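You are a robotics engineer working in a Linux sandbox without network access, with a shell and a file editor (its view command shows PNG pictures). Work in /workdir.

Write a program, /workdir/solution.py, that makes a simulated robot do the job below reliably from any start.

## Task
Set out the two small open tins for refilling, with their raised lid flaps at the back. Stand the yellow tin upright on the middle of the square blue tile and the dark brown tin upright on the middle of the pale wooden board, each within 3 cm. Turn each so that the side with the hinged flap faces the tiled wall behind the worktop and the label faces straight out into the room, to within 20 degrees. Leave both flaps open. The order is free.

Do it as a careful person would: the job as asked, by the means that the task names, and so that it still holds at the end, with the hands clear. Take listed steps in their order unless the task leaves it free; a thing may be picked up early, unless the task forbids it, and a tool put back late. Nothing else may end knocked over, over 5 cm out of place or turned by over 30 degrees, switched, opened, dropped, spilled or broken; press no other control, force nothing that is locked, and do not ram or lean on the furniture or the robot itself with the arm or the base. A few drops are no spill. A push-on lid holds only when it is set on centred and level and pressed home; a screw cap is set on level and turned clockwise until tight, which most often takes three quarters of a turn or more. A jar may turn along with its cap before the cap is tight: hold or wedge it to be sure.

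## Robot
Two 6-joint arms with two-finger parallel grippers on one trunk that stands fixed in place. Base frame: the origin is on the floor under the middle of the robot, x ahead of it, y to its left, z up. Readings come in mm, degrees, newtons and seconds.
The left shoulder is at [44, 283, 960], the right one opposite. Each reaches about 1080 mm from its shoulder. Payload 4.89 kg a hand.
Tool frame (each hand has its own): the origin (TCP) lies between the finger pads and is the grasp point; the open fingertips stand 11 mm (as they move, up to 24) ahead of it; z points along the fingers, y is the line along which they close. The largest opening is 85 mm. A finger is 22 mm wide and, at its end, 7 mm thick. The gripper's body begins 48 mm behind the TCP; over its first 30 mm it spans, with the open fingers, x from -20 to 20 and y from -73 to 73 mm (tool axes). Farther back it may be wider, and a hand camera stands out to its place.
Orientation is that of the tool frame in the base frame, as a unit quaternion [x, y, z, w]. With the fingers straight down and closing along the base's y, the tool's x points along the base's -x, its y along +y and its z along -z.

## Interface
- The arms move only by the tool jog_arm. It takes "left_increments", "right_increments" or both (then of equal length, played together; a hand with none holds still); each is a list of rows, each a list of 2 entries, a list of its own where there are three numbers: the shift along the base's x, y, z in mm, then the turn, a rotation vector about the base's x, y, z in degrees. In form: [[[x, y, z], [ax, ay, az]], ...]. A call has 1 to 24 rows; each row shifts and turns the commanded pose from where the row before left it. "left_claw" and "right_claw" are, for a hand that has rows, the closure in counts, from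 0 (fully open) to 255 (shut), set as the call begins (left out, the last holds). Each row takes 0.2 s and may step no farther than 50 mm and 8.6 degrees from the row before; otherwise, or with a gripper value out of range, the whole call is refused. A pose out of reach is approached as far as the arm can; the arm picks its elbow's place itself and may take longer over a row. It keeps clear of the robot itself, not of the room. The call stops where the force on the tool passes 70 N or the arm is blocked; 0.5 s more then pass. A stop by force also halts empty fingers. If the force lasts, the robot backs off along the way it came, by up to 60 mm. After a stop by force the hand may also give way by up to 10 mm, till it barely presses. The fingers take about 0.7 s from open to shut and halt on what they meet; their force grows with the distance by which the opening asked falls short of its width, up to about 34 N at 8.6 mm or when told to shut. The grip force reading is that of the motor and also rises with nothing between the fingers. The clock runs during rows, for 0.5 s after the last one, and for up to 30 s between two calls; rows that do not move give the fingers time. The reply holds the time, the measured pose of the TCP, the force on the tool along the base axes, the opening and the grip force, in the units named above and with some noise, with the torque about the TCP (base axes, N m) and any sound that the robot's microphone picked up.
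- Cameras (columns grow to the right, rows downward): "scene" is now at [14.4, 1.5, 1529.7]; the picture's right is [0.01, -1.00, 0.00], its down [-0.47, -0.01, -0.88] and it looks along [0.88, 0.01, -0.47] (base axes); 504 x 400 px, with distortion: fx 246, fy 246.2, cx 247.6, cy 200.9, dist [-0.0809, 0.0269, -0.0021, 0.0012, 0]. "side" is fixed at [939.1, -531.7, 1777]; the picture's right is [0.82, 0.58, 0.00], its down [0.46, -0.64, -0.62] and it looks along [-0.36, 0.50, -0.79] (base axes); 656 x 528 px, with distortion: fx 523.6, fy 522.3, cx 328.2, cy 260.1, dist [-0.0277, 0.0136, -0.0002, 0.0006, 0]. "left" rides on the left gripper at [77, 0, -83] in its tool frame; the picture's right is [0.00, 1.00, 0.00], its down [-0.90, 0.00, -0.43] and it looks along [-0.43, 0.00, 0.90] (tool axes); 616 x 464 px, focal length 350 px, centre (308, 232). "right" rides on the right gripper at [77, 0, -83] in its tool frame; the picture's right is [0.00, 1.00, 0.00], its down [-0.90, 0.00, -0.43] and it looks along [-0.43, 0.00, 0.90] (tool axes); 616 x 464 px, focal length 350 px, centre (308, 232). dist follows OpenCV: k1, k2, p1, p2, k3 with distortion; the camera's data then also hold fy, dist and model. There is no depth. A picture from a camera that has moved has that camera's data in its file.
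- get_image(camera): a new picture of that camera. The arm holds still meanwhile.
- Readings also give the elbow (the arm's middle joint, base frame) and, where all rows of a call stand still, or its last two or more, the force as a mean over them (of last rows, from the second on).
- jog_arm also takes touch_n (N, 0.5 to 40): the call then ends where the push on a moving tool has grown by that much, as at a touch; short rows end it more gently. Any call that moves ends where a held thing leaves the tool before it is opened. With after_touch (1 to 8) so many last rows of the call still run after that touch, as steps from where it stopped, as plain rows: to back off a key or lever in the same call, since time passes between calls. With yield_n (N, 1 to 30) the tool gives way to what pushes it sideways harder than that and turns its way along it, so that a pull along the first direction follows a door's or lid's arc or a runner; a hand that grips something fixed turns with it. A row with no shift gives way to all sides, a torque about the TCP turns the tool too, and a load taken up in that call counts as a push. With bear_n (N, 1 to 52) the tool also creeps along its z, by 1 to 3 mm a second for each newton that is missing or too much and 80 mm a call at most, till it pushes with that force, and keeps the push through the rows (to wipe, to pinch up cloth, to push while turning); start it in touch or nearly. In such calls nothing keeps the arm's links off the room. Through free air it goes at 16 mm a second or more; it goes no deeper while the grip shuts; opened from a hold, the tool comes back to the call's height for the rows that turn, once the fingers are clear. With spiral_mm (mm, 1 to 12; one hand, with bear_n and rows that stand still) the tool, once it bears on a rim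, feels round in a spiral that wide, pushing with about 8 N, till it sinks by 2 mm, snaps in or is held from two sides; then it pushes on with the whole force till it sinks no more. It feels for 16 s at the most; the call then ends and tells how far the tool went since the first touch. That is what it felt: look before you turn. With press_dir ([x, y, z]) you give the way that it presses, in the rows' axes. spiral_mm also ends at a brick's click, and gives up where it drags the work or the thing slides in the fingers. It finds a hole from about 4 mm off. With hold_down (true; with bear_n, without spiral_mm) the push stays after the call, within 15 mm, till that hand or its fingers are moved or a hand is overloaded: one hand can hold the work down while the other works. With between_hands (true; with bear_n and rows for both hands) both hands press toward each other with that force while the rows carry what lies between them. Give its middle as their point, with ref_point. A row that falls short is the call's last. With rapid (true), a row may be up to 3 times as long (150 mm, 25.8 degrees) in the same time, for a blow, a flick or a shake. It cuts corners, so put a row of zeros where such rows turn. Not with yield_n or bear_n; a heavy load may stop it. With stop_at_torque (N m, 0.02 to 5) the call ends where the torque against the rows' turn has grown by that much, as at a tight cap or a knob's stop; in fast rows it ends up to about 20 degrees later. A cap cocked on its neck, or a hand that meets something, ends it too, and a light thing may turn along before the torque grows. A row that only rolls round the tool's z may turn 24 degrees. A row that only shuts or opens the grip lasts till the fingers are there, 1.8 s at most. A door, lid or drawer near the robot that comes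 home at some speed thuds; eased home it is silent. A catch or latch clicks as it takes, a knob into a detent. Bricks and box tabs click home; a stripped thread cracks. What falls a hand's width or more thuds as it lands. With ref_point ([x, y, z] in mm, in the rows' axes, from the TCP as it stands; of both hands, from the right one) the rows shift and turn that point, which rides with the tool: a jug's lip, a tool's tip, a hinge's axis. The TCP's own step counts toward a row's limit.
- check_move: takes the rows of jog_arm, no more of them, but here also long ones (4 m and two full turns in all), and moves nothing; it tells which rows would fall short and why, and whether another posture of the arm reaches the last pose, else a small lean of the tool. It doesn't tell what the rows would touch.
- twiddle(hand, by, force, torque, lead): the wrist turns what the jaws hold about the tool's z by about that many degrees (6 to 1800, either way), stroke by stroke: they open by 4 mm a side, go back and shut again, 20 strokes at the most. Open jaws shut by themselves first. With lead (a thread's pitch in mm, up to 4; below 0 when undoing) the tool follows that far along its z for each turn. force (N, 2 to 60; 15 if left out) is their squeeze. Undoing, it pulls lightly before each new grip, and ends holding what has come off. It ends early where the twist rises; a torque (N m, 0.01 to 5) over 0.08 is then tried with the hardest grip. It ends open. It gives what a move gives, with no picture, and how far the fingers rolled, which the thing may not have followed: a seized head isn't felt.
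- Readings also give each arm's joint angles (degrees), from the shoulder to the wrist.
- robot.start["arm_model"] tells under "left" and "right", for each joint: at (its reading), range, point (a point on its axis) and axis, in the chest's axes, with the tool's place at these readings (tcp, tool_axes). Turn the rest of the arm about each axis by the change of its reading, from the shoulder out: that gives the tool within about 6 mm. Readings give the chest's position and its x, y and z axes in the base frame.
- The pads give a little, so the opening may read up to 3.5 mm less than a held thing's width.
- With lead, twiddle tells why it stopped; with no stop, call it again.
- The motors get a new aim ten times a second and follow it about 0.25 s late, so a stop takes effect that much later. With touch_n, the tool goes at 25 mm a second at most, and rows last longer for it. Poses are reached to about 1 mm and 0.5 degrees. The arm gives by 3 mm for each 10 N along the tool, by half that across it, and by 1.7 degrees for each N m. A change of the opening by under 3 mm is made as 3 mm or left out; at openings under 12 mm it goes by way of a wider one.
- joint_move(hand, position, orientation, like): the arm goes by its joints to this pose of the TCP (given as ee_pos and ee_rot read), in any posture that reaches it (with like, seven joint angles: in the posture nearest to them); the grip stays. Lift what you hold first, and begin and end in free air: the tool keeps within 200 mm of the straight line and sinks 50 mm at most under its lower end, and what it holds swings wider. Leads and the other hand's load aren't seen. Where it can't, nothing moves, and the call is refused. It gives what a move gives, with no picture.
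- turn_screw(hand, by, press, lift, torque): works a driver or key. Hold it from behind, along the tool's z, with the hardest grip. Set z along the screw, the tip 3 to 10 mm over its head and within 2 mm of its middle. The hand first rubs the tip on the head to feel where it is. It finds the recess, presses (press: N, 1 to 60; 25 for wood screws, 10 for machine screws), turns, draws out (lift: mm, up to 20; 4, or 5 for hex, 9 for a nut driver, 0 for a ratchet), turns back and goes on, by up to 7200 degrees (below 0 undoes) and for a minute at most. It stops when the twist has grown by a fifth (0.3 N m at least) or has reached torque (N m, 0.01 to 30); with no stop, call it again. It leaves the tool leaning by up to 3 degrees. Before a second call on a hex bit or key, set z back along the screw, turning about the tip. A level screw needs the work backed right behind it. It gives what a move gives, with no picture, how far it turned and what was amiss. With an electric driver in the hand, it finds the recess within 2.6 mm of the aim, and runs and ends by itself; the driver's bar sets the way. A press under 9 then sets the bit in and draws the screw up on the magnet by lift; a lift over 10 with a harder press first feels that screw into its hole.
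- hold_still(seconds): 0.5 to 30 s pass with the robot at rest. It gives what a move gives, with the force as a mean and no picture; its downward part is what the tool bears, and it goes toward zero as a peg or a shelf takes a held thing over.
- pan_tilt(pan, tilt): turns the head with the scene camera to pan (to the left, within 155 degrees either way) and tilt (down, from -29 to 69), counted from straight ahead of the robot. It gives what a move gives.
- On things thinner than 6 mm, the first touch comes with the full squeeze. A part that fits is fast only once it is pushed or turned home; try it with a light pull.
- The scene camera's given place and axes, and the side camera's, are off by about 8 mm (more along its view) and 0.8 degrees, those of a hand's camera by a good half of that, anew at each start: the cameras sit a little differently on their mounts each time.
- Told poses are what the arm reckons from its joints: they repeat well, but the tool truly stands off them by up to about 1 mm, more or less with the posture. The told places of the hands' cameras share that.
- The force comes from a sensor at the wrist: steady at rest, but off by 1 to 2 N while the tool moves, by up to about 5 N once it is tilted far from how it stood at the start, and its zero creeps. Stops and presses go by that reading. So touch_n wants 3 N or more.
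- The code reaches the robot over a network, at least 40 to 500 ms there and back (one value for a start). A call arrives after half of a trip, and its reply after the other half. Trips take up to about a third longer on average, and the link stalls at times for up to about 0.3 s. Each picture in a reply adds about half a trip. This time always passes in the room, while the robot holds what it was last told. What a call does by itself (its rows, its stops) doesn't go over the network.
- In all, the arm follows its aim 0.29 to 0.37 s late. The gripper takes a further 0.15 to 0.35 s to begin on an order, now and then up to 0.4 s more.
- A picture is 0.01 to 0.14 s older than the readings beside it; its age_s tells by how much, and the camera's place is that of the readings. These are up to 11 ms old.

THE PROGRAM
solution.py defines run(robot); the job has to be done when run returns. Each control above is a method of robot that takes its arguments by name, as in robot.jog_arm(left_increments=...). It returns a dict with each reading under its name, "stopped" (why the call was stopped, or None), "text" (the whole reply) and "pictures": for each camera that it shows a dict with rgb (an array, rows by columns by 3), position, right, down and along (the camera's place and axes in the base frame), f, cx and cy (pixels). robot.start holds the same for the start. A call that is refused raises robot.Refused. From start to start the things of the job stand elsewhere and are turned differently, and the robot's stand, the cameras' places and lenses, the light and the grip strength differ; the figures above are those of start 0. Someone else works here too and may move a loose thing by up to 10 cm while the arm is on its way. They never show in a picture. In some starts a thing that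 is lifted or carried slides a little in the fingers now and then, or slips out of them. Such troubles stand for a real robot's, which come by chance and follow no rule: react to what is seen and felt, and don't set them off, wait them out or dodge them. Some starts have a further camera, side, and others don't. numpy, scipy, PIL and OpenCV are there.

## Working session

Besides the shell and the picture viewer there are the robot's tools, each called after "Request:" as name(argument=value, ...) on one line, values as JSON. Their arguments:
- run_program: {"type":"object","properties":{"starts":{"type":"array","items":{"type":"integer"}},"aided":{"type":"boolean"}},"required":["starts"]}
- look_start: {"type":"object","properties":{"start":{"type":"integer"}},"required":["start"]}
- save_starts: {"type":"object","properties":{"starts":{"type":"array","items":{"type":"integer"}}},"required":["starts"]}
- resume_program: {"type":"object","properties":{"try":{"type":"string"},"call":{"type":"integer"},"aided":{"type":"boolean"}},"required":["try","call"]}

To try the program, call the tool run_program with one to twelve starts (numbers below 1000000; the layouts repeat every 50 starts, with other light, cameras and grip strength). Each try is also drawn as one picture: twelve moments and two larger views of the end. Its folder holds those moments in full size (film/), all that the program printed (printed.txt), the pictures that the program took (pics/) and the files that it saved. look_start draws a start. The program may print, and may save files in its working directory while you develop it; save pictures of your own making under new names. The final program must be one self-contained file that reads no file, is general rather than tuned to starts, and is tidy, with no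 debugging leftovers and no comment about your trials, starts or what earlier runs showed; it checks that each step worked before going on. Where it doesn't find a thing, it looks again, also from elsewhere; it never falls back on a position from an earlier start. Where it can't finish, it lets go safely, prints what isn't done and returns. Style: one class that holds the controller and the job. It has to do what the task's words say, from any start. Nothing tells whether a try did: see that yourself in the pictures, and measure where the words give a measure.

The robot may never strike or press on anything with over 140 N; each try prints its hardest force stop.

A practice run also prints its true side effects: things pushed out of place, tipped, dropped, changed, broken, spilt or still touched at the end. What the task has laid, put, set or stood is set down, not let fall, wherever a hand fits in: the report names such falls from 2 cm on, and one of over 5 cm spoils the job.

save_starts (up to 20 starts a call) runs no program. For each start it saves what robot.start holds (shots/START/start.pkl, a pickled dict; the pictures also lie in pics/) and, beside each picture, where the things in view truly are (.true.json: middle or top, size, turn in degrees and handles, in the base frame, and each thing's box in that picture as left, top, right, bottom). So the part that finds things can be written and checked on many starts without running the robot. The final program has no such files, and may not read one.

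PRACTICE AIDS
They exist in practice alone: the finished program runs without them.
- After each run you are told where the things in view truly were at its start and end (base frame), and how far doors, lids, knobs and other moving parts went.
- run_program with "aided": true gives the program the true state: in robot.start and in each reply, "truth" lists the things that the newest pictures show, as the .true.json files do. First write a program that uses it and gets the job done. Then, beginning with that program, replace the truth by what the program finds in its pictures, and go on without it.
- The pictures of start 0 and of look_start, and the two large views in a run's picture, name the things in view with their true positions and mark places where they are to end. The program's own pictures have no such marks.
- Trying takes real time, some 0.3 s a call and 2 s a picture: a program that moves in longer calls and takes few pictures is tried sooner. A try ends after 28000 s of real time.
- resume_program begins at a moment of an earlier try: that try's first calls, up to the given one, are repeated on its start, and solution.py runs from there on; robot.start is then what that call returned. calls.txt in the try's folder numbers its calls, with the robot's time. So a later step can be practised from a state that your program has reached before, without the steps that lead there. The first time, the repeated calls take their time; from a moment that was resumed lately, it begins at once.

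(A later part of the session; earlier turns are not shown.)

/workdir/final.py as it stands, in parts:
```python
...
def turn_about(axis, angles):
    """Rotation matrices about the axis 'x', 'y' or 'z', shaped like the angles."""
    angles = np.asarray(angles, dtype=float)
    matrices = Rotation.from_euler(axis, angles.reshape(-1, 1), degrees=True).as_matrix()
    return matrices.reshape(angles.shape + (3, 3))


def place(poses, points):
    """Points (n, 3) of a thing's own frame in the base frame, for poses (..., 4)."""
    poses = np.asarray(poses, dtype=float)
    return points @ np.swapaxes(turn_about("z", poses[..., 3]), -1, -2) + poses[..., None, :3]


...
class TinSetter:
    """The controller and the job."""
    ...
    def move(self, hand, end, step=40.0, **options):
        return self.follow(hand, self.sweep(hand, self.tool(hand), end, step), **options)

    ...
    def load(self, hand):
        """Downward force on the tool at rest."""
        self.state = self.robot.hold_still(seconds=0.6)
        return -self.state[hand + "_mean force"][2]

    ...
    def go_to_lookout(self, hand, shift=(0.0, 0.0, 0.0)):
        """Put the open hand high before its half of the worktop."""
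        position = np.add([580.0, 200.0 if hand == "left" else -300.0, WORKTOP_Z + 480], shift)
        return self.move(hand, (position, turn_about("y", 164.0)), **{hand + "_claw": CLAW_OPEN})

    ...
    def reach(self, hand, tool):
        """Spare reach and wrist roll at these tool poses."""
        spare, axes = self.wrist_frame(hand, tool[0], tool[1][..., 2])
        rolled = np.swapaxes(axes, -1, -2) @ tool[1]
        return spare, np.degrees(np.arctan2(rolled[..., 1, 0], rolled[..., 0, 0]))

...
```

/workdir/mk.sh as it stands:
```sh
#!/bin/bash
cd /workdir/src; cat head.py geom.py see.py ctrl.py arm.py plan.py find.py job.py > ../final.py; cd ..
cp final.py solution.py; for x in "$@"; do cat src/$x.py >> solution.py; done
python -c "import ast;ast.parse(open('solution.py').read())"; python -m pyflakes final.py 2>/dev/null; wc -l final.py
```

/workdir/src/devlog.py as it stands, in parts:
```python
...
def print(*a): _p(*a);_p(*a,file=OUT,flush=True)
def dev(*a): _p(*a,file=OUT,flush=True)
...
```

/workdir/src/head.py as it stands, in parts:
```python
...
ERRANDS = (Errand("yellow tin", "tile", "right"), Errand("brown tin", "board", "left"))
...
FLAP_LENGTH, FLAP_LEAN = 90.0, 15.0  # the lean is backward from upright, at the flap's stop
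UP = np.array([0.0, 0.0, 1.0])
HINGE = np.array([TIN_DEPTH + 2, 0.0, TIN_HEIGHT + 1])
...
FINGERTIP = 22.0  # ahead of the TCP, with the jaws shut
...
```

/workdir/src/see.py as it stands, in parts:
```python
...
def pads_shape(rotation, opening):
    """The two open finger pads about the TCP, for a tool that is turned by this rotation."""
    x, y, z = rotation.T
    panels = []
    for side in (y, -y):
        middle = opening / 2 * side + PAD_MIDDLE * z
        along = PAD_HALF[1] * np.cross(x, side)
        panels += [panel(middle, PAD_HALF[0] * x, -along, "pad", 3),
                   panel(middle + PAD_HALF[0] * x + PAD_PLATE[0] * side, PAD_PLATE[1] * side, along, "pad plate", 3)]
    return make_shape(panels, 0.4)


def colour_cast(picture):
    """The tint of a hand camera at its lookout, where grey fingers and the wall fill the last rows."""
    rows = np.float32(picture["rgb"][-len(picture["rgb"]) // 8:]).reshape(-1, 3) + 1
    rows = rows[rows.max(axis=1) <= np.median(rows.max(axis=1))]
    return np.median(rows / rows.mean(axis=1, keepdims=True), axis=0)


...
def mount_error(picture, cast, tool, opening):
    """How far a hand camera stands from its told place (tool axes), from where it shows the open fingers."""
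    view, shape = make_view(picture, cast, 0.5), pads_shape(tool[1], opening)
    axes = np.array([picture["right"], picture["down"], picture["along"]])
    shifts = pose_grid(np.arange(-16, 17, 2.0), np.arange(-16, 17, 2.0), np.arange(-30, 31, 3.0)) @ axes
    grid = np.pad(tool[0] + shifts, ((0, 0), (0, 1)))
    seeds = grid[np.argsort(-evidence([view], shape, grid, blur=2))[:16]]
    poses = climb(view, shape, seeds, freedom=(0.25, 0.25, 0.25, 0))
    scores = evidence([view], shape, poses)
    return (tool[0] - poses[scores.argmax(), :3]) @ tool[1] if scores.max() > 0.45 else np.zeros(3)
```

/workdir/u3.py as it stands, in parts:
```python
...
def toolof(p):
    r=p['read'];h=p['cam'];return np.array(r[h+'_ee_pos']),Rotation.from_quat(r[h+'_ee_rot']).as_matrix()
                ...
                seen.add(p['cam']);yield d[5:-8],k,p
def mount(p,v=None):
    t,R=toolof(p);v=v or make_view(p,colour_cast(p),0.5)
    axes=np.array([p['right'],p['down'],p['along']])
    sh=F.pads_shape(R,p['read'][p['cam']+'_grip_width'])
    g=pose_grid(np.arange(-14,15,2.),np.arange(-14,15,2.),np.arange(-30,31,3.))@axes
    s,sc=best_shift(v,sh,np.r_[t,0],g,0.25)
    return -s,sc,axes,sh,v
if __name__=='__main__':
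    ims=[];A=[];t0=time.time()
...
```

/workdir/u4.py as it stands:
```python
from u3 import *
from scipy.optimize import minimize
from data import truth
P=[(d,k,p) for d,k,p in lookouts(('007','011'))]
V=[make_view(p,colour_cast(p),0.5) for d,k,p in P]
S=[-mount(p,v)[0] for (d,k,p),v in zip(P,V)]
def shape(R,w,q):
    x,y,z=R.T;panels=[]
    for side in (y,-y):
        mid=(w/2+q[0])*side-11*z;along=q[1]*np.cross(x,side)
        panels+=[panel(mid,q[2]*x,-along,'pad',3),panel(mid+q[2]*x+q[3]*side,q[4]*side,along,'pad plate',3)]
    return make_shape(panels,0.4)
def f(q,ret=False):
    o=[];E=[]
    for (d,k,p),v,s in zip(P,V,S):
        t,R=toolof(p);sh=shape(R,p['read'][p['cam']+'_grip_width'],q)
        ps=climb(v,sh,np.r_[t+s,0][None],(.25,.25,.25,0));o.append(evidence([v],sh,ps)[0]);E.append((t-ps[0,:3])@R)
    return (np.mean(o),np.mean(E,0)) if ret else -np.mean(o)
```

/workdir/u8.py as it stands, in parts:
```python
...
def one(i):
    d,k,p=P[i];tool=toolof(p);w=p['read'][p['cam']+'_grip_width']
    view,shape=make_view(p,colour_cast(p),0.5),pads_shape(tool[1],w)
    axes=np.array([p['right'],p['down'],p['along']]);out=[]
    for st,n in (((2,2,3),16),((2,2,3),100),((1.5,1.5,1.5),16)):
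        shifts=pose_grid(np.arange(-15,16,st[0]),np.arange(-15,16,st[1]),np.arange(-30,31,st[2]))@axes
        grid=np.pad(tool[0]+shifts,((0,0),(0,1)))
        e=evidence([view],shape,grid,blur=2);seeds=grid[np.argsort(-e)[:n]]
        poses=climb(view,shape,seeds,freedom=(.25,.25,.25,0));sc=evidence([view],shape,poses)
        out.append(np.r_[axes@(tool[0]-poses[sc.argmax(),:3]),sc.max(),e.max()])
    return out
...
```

View /workdir/v/u2.png

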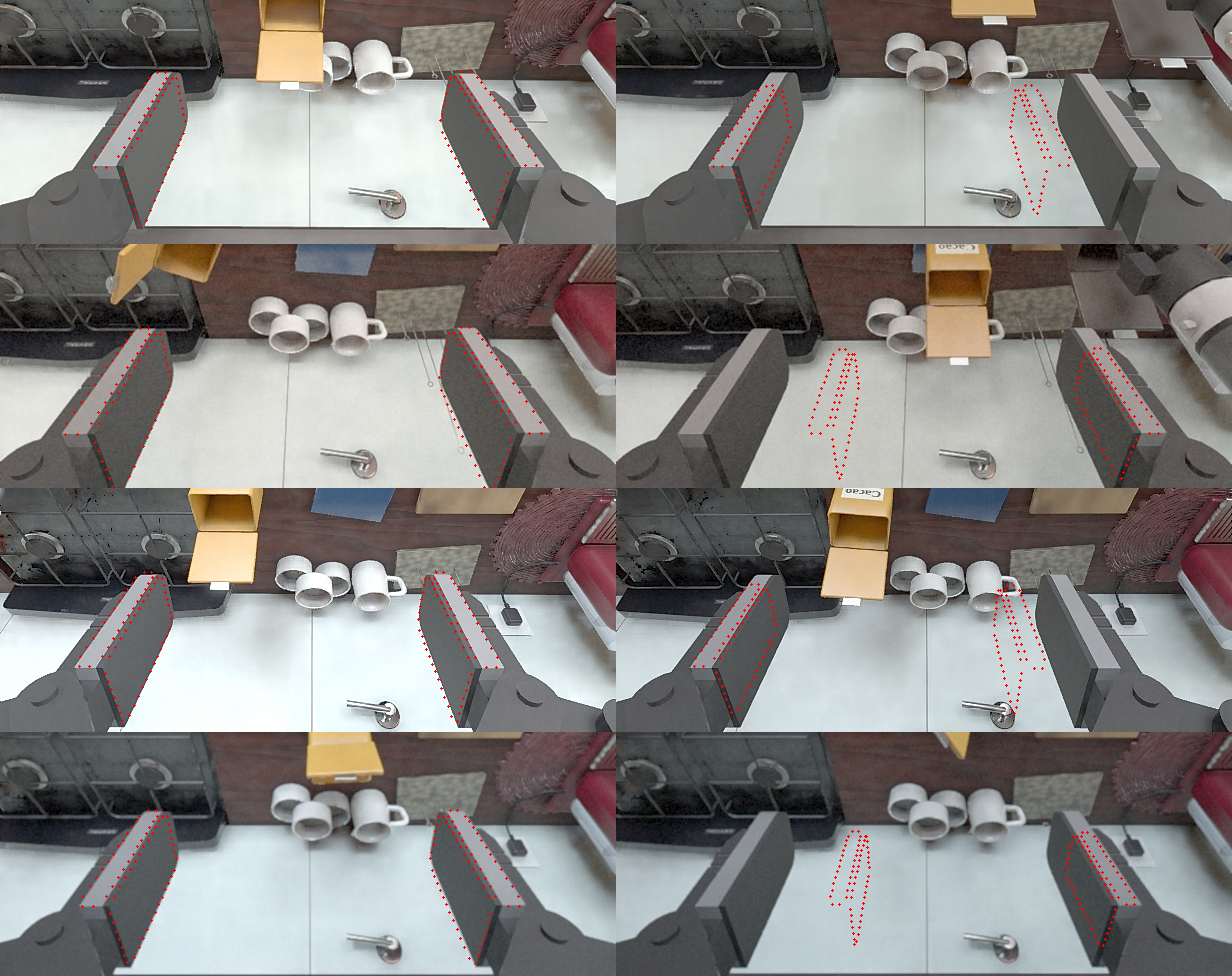

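```bash
cd /workdir && sed -i 's/panel(middle, PAD_HALF\[0\] \* x, -along, "pad", 3)/panel(middle, PAD_HALF[0] * x, along, "pad", 3)/' src/see.py && ./mk.sh && sed -i "s/panel(mid,q\[2\]\*x,-along/panel(mid,q[2]*x,along/" u4.py && cat > u4b.py <<'E'
from u4 import *
q=np.array([0,17.5,11,4.3,2.6])
print(f(q,True))
for it in range(2):
  for i in (0,2,1,3,4):
    c=[q+np.eye(5)[i]*d for d in (-.8,-.4,-.2,0,.2,.4,.8)];r=[f(x) for x in c];q=c[np.argmin(r)]
  print(np.round(q,2).tolist(),f(q,True))
E
python u4b.py; sed -i 's/Pool(8)/Pool(2)/; s/(((2,2,3),16),((2,2,3),100),((1.5,1.5,1.5),16))/(((2,2,3),16),((2,2,3),60),((2,2,2),16))/' u8.py; time python u8.py
```

```text
836 final.py
368 bad 0 good score min 0.80 bad scores [] set()
368 bad 0 good score min 0.80 bad scores [] set()
368 bad 0 good score min 0.80 bad scores [] set()Traceback (most recent call last):
  File "/workdir/u4b.py", line 1, in <module>
    from u4 import *
  File "/workdir/u4.py", line 6, in <module>
    S=[-mount(p,v)[0] for (d,k,p),v in zip(P,V)]
        ~~~~~^^^^^
  File "/workdir/u3.py", line 19, in mount
    s,sc=best_shift(v,sh,np.r_[t,0],g,0.25)
         ^^^^^^^^^^
NameError: name 'best_shift' is not defined

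real	2m15.092s
user	4m25.195s
sys	0m1.698s
```

```bash
cd /workdir && sed -i 's/if scores.max() > 0.45 else np.zeros(3)/if scores.max() > 0.7 else np.zeros(3)/' src/see.py && ./mk.sh && python - <<'E'
s=open('u3.py').read()
a=s.index('def mount(');b=s.index("if __name__")
s=s[:a]+'''def mount(p,v=None):
    t,R=toolof(p)
    return (R@mount_error(p,colour_cast(p),(t,R),p['read'][p['cam']+'_grip_width']),)
'''
open('u3.py','w').write(s)
E
python u4b.py; python u5.py
```

```text
836 final.py
(np.float64(0.912397871393463), array([ 0.3,  0.3, -0.9]))
[0.8, 17.5, 10.2, 4.1, 2.4] (np.float64(0.9649480168626935), array([ 0.9,  0.4, -2.2]))
[1.0, 17.5, 10.2, 4.1, 2.4] (np.float64(0.9652648426959963), array([ 1.2,  0.4, -2.5]))
532 const [ 0.2 -0.6  2.1] mean mount [ 0.1  0.6 -0.4]
far tin 145 | mean [3.6 0.7] rms 8.7 max 16.2 | mean [2.9 0.8] rms 5.3 max 9.6 | mean [1.6 0.1] rms 4.3 max 7.6
near tin 121 | mean [ 1.7 -0.6] rms 6.5 max 11.2 | mean [1.9 0.1] rms 3.2 max 6.6 | mean [ 0.9 -0.4] rms 2.7 max 5.6
far slab 145 | mean [-0.   0.4] rms 7.2 max 16.6 | mean [-0.4  0.4] rms 4.6 max 9.5 | mean [-1.5  0. ] rms 4.8 max 10.7
near slab 121 | mean [-0.4  0.3] rms 7.7 max 17.9 | mean [-0.1  0.5] rms 4.4 max 11.8 | mean [-1.   0.4] rms 4.7 max 12.1
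```

```bash
cd /workdir && cat > src/dev_sag.py <<'E'


# ---- practice only: sag the flaps after the job, then do the job again
_do_job = TinSetter.do_job
def do_job(self):
    _do_job(self)
    for errand, lean in zip(ERRANDS, np.random.default_rng(int(self.state['clock']*10)).permutation([-8., -18., -30.])):
        hand, pose = errand.hand, self.things[errand.tin]
        top = lambda a: HINGE + FLAP_LENGTH * turn_about('y', a)[:, 2]
        behind, before = top(15) + [35, 0, -14], top(lean) + [22, 0, -12]
        tips = place(pose, np.array([behind + 70 * UP, behind, before, before + [12, 0, 0], before + [12, 0, 70]]))
        for tilt in (0, 10, 20, 30):
            rotation = turn_about('y', 180. - tilt); stroke = tips - FINGERTIP * rotation[:, 2]
            if self.reach(hand, (stroke, rotation))[0].min() >= 3:
                dev('SAG', errand.tin, lean, tilt)
                self.move(hand, (stroke[0], rotation), **{hand + '_claw': 255})
                for p, st in zip(stroke[1:], (20, 5, 10, 20)): self.move(hand, (p, rotation), st)
                break
        self.go_to_lookout(hand)
    _do_job(self)
TinSetter.do_job = do_job
E
./mk.sh devlog dev_sag
```

```text
836 final.py
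```

Request:
run_program(starts=[68,53,50,59], aided=true)

```text
start 68: the program ran to its end; ended at 200 s after 110 calls; force stops 0; side effects: none; picture: runs/013_start68/film.png
truly, at the start (base frame, mm): kitchen caddy middle [689.0, 325.0, 955.0], turned -106.0 degrees; floured board middle [810.0, 20.0, 906.0], turned 180.0 degrees; kitchen caddy middle [911.0, -242.0, 955.0], turned 94.0 degrees; tile trivet middle [727.0, -213.0, 906.0], turned -175.0 degrees; kitchen caddy lid middle [746.0, 308.0, 1056.0], turned to 105.0 degrees (shut 0.0, open 105.0); kitchen caddy lid middle [852.0, -247.0, 1056.0], turned to 105.0 degrees (shut 0.0, open 105.0); capsule coffee machine brew lever middle [913.0, 311.0, 1123.0], turned to -24.0 degrees (shut -24.0, open 24.0); capsule coffee machine power button middle [921.0, 377.0, 1128.0], slid to -0.0 (shut 0.0, open 4.0)
truly, at the end (base frame, mm): kitchen caddy middle [814.0, 22.0, 967.0], turned -90.0 degrees; floured board middle [810.0, 20.0, 906.0], turned 180.0 degrees; kitchen caddy middle [728.0, -212.0, 967.0], turned -90.0 degrees; tile trivet middle [727.0, -213.0, 906.0], turned -175.0 degrees; kitchen caddy lid middle [788.0, -212.0, 1068.0], turned to 105.0 degrees (shut 0.0, open 105.0); capsule coffee machine brew lever middle [913.0, 311.0, 1123.0], turned to -24.0 degrees (shut -24.0, open 24.0)
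truly, parts that move: kitchen caddy lid turns from 0 (shut) to 105 (open) degrees: 105 at the start, 105 to 105 on the way, 105 at the end; kitchen caddy lid turns from 0 (shut) to 105 (open) degrees: 105 at the start, 105 to 105 on the way, 105 at the end; capsule coffee machine brew lever turns from -24 (shut) to 24 (open) degrees: -24 at the start, -24 to -24 on the way, -24 at the end; capsule coffee machine power button slides from 0 (shut) to 4 (open) mm: -0 at the start, -0 to -0 on the way, -0 at the end; microwave time dial turns from 0 (shut) to 330 (open) degrees: 0 at the start, 0 to 0 on the way, 0 at the end; capsule coffee machine lid turns from 0 (shut) to 80 (open) degrees: -0 at the start, -0 to -0 on the way, -0 at the end; kitchen caddy lid turns from 0 (shut) to 105 (open) degrees: 105 at the start, 105 to 105 on the way, 105 at the end; gas cooker oven lamp button slides from 0 (shut) to 4 (open) mm: -0 at the start, -0 to -0 on the way, -0 at the end
Done: the yellow tin stands on the tile.
Done: the brown tin stands on the board.

start 53: the program ran to its end; ended at 240 s after 128 calls; force stops 0; side effects: none; picture: runs/013_start53/film.png
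truly, at the start (base frame, mm): kitchen caddy middle [752.0, 276.0, 955.0], turned 22.0 degrees; floured board middle [810.0, 20.0, 906.0], turned 180.0 degrees; kitchen caddy middle [909.0, -391.0, 955.0], turned 96.0 degrees; tile trivet middle [751.0, -205.0, 906.0], turned 137.0 degrees; kitchen caddy lid middle [730.0, 331.0, 1056.0], turned to 105.0 degrees (shut 0.0, open 105.0); kitchen caddy lid middle [850.0, -397.0, 1056.0], turned to 105.0 degrees (shut 0.0, open 105.0); capsule coffee machine brew lever middle [913.0, 311.0, 1123.0], turned to -24.0 degrees (shut -24.0, open 24.0); capsule coffee machine power button middle [921.0, 377.0, 1128.0], slid to -0.0 (shut 0.0, open 4.0)
truly, at the end (base frame, mm): kitchen caddy middle [806.0, 18.0, 967.0], turned -90.0 degrees; floured board middle [810.0, 20.0, 906.0], turned 180.0 degrees; kitchen caddy middle [748.0, -206.0, 967.0], turned -91.0 degrees; tile trivet middle [751.0, -205.0, 906.0], turned 137.0 degrees; kitchen caddy lid middle [807.0, -207.0, 1068.0], turned to 105.0 degrees (shut 0.0, open 105.0); capsule coffee machine brew lever middle [913.0, 311.0, 1123.0], turned to -24.0 degrees (shut -24.0, open 24.0)
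truly, parts that move: kitchen caddy lid turns from 0 (shut) to 105 (open) degrees: 105 at the start, 105 to 105 on the way, 105 at the end; kitchen caddy lid turns from 0 (shut) to 105 (open) degrees: 105 at the start, 105 to 105 on the way, 105 at the end; capsule coffee machine brew lever turns from -24 (shut) to 24 (open) degrees: -24 at the start, -24 to -24 on the way, -24 at the end; capsule coffee machine power button slides from 0 (shut) to 4 (open) mm: -0 at the start, -0 to -0 on the way, -0 at the end; capsule coffee machine lid turns from 0 (shut) to 80 (open) degrees: -0 at the start, -0 to -0 on the way, -0 at the end; microwave time dial turns from 0 (shut) to 330 (open) degrees: 0 at the start, 0 to 0 on the way, 0 at the end; kitchen caddy lid turns from 0 (shut) to 105 (open) degrees: 104.7 at the start, 104.7 to 104.7 on the way, 104.7 at the end; kitchen caddy lid turns from 0 (shut) to 105 (open) degrees: 105 at the start, 104.4 to 105 on the way, 104.4 at the end
The yellow tin did not arrive in the fingers; looking again.
Done: the yellow tin stands on the tile.
Done: the brown tin stands on the board.

start 50: the program ran to its end; ended at 233 s after 113 calls; force stops 0; side effects: none; picture: runs/013_start50/film.png
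truly, at the start (base frame, mm): kitchen caddy middle [752.0, 382.0, 955.0], turned -74.0 degrees; floured board middle [751.0, 70.0, 906.0], turned -11.0 degrees; kitchen caddy middle [734.0, -373.0, 955.0], turned 127.0 degrees; tile trivet middle [901.0, -153.0, 906.0], turned -6.0 degrees; kitchen caddy lid middle [686.0, -409.0, 1056.0], turned to 105.0 degrees (shut 0.0, open 105.0)
truly, at the end (base frame, mm): kitchen caddy middle [749.0, 68.0, 967.0], turned -90.0 degrees; floured board middle [751.0, 70.0, 906.0], turned -11.0 degrees; kitchen caddy middle [904.0, -153.0, 967.0], turned -90.0 degrees; tile trivet middle [901.0, -153.0, 906.0], turned -6.0 degrees; kitchen caddy lid middle [808.0, 68.0, 1068.0], turned to 105.0 degrees (shut 0.0, open 105.0); capsule coffee machine brew lever middle [913.0, 311.0, 1123.0], turned to -24.0 degrees (shut -24.0, open 24.0)
truly, parts that move: kitchen caddy lid turns from 0 (shut) to 105 (open) degrees: 105 at the start, 72.3 to 105 on the way, 105 at the end; kitchen caddy lid turns from 0 (shut) to 105 (open) degrees: 105 at the start, 105 to 105 on the way, 105 at the end; capsule coffee machine brew lever turns from -24 (shut) to 24 (open) degrees: -24 at the start, -24 to -24 on the way, -24 at the end; kitchen caddy lid turns from 0 (shut) to 105 (open) degrees: 105 at the start, 105 to 105 on the way, 105 at the end; capsule coffee machine power button slides from 0 (shut) to 4 (open) mm: -0 at the start, -0 to -0 on the way, -0 at the end; microwave time dial turns from 0 (shut) to 330 (open) degrees: 0 at the start, 0 to 0 on the way, 0 at the end; capsule coffee machine lid turns from 0 (shut) to 80 (open) degrees: -0 at the start, -0 to -0 on the way, -0 at the end; microwave start button slides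 from 0 (shut) to 2 (open) mm: -0 at the start, -0 to -0 on the way, -0 at the end
The yellow tin did not arrive in the fingers; looking again.
Done: the yellow tin stands on the tile.
Done: the brown tin stands on the board.

start 59: the program ran to its end; ended at 228 s after 110 calls; force stops 0; side effects: none; picture: runs/013_start59/film.png
truly, at the start (base frame, mm): kitchen caddy middle [745.0, 215.0, 955.0], turned -105.0 degrees; floured board middle [860.0, -30.0, 906.0], turned 180.0 degrees; kitchen caddy middle [897.0, -455.0, 955.0], turned 85.0 degrees; tile trivet middle [778.0, -245.0, 906.0], turned 105.0 degrees; kitchen caddy lid middle [802.0, 199.0, 1056.0], turned to 105.0 degrees (shut 0.0, open 105.0); kitchen caddy lid middle [838.0, -450.0, 1056.0], turned to 105.0 degrees (shut 0.0, open 105.0); capsule coffee machine brew lever middle [963.0, 261.0, 1123.0], turned to -24.0 degrees (shut -24.0, open 24.0)
truly, at the end (base frame, mm): kitchen caddy middle [851.0, -31.0, 967.0], turned -90.0 degrees; floured board middle [860.0, -30.0, 906.0], turned 180.0 degrees; kitchen caddy middle [778.0, -243.0, 967.0], turned -90.0 degrees; tile trivet middle [778.0, -245.0, 906.0], turned 105.0 degrees; kitchen caddy lid middle [838.0, -243.0, 1068.0], turned to 105.0 degrees (shut 0.0, open 105.0)
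truly, parts that move: kitchen caddy lid turns from 0 (shut) to 105 (open) degrees: 105 at the start, 105 to 105 on the way, 105 at the end; kitchen caddy lid turns from 0 (shut) to 105 (open) degrees: 105 at the start, 105 to 105 on the way, 105 at the end; capsule coffee machine brew lever turns from -24 (shut) to 24 (open) degrees: -24 at the start, -24 to -24 on the way, -24 at the end; capsule coffee machine power button slides from 0 (shut) to 4 (open) mm: -0 at the start, -0 to -0 on the way, -0 at the end; capsule coffee machine lid turns from 0 (shut) to 80 (open) degrees: -0 at the start, -0 to -0 on the way, -0 at the end; kitchen caddy lid turns from 0 (shut) to 105 (open) degrees: 105 at the start, 105 to 105 on the way, 105 at the end; kitchen caddy lid turns from 0 (shut) to 105 (open) degrees: 105 at the start, 105 to 105 on the way, 105 at the end; kitchen caddy lid turns from 0 (shut) to 105 (open) degrees: 104.6 at the start, 104.6 to 104.6 on the way, 104.6 at the end
Done: the yellow tin stands on the tile.
Done: the brown tin stands on the board.
```

```bash
cd /workdir && for s in 68 53 50 59; do echo == $s; sed -n '/SAG/,$p' runs/013_start$s/dev.txt | grep -E "SAG|CHECK|RAISE|STOP|PLAN" | cut -c1-170; done; python - <<'E'
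import pickle
for s in (68,53,50,59):
    L=pickle.load(open(f'runs/013_start{s}/log.pkl','rb'))
    print(s,[(k,[ (round(x['centre'][1]),round(x['centre'][2])) for x in p['truth'] or [] if x['name']=='kitchen caddy lid']) for k,p in enumerate(L)][-14:])
E
```

```text
== 68
SAG yellow tin -18.0 10
CHECK yellow tin None [ 732.   -209.95  912.      0.56] [ 728.77 -211.27  900.      3.88] -10.0
RAISE_FLAP True
CHECK yellow tin None [ 731.   -210.87  912.      0.62] [ 728.09 -211.86  900.      4.8 ] 15.0
CHECK brown tin None [819.34  23.95 912.     1.2 ] [812.94  23.23 900.     0.  ] 15.0
== 53
SAG yellow tin -18.0 10
CHECK yellow tin None [ 747.   -205.55  912.      0.55] [ 747.34 -204.71  900.     46.2 ] -10.0
RAISE_FLAP True
CHECK yellow tin None [ 748.   -206.52  912.      0.  ] [ 748.34 -204.97  900.     46.2 ] 15.0
CHECK brown tin None [807.66  14.1  912.    -1.04] [810.57  16.07 900.     0.  ] 15.0
== 50
SAG brown tin -18.0 20
CHECK yellow tin None [ 907.15 -153.32  912.      0.6 ] [ 900.37 -153.71  900.     83.7 ] 15.0
CHECK brown tin None [747.83  66.18 912.     0.15] [751.    67.99 900.   168.9 ] -20.0
RAISE_FLAP True
CHECK brown tin None [748.69  66.78 912.     0.  ] [749.46  68.52 900.   168.9 ] 15.0
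CHECK yellow tin None [ 907.9  -152.37  912.      0.  ] [ 901.89 -154.31  900.     83.7 ] 15.0
== 59
SAG yellow tin -18.0 20
CHECK yellow tin None [ 779.84 -243.53  912.      0.  ] [ 776.86 -245.87  900.     16.38] -10.0
RAISE_FLAP True
CHECK yellow tin None [ 780.5  -243.3   912.      0.63] [ 777.5  -245.37  900.     15.91] 15.0
CHECK brown tin None [848.66 -34.32 912.     0.67] [852.26 -31.89 900.     0.  ] 15.0
68 [(14, [(308, 1056), (-212, 1068)]), (15, [(22, 1068), (-212, 1068)]), (16, [(-212, 1068)]), (17, [(22, 1068), (-212, 1068)]), (18, [(-212, 1068)]), (19, [(-212, 1068), (22, 1068)]), (20, [(-212, 1069)]), (21, [(22, 1068), (-212, 1069)]), (22, [(-212, 1069)]), (23, [(-212, 1069), (22, 1068)]), (24, [(-212, 1068)]), (25, [(-212, 1068), (22, 1068)]), (26, [(-212, 1068)]), (27, [(22, 1068), (-212, 1068)])]
53 [(18, [(331, 1056), (-207, 1068)]), (19, [(17, 1068), (-207, 1068)]), (20, [(-207, 1068)]), (21, [(17, 1068), (-207, 1068)]), (22, [(-207, 1068)]), (23, [(-207, 1068), (17, 1068)]), (24, [(-207, 1069)]), (25, [(17, 1068), (-207, 1069)]), (26, [(-207, 1069)]), (27, [(-207, 1069), (17, 1068)]), (28, [(-207, 1068)]), (29, [(-207, 1068), (17, 1068)]), (30, [(-207, 1068)]), (31, [(17, 1068), (-207, 1068)])]
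50 [(16, [(68, 1068)]), (17, [(68, 1068), (-152, 1068)]), (18, [(68, 1068)]), (19, []), (20, [(68, 1068)]), (21, [(68, 1068), (-152, 1068)]), (22, [(68, 1068)]), (23, []), (24, [(68, 1068)]), (25, [(68, 1068), (-152, 1068)]), (26, [(68, 1068)]), (27, [(68, 1068), (-152, 1068)]), (28, [(68, 1068)]), (29, [])]
59 [(14, [(199, 1056), (-243, 1068)]), (15, [(-31, 1068), (-243, 1068)]), (16, [(-243, 1068)]), (17, [(-31, 1068), (-243, 1068)]), (18, [(-243, 1068)]), (19, [(-243, 1068), (-31, 1068)]), (20, [(-243, 1069)]), (21, [(-31, 1068), (-243, 1069)]), (22, [(-243, 1069)]), (23, [(-243, 1069), (-31, 1068)]), (24, [(-243, 1068)]), (25, [(-243, 1068), (-31, 1068)]), (26, [(-243, 1068)]), (27, [(-31, 1068), (-243, 1068)])]
```

```bash
cd /workdir && ls && cat mk.sh && wc -l src/*.py && ls runs 2>/dev/null | tail -20
```

```text
base.py
data.py
dev.txt
dv.py
final.py
geo.py
lib.py
loads.py
m1.py
mk.sh
mont.py
pics
plantest.py
res.py
runs
shots
solution.py
src
src_v1
src_v2
start0
t1.py
t10.py
t11.py
t12.py
t2.py
t3.py
t4.py
t5.py
t6.py
t7.py
t8.py
t9.py
tab.py
u1.py
u2.py
u3.py
u4.py
u4b.py
u5.pkl
u5.py
u6.py
u7.py
u8.py
u9.py
v
#!/bin/bash
cd /workdir/src; cat head.py geom.py see.py ctrl.py arm.py plan.py find.py job.py > ../final.py; cd ..
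cp final.py solution.py; for x in "$@"; do cat src/$x.py >> solution.py; done
python -c "import ast;ast.parse(open('solution.py').read())"; python -m pyflakes final.py 2>/dev/null; wc -l final.py
   47 src/arm.py
   57 src/ctrl.py
   90 src/dev_aided.py
   45 src/dev_carry.py
   21 src/dev_sag.py
   42 src/devlog.py
   77 src/find.py
  102 src/geom.py
   86 src/head.py
  144 src/job.py
   99 src/plan.py
  224 src/see.py
  123 src/see_old.py
 1157 total
011_start22
011_start25
011_start3
011_start6
012_start1
012_start13
012_start16
012_start18
012_start22
012_start51
012_start56
012_start6
012_start63
012_start66
012_start68
012_start72
013_start50
013_start53
013_start59
013_start68
```

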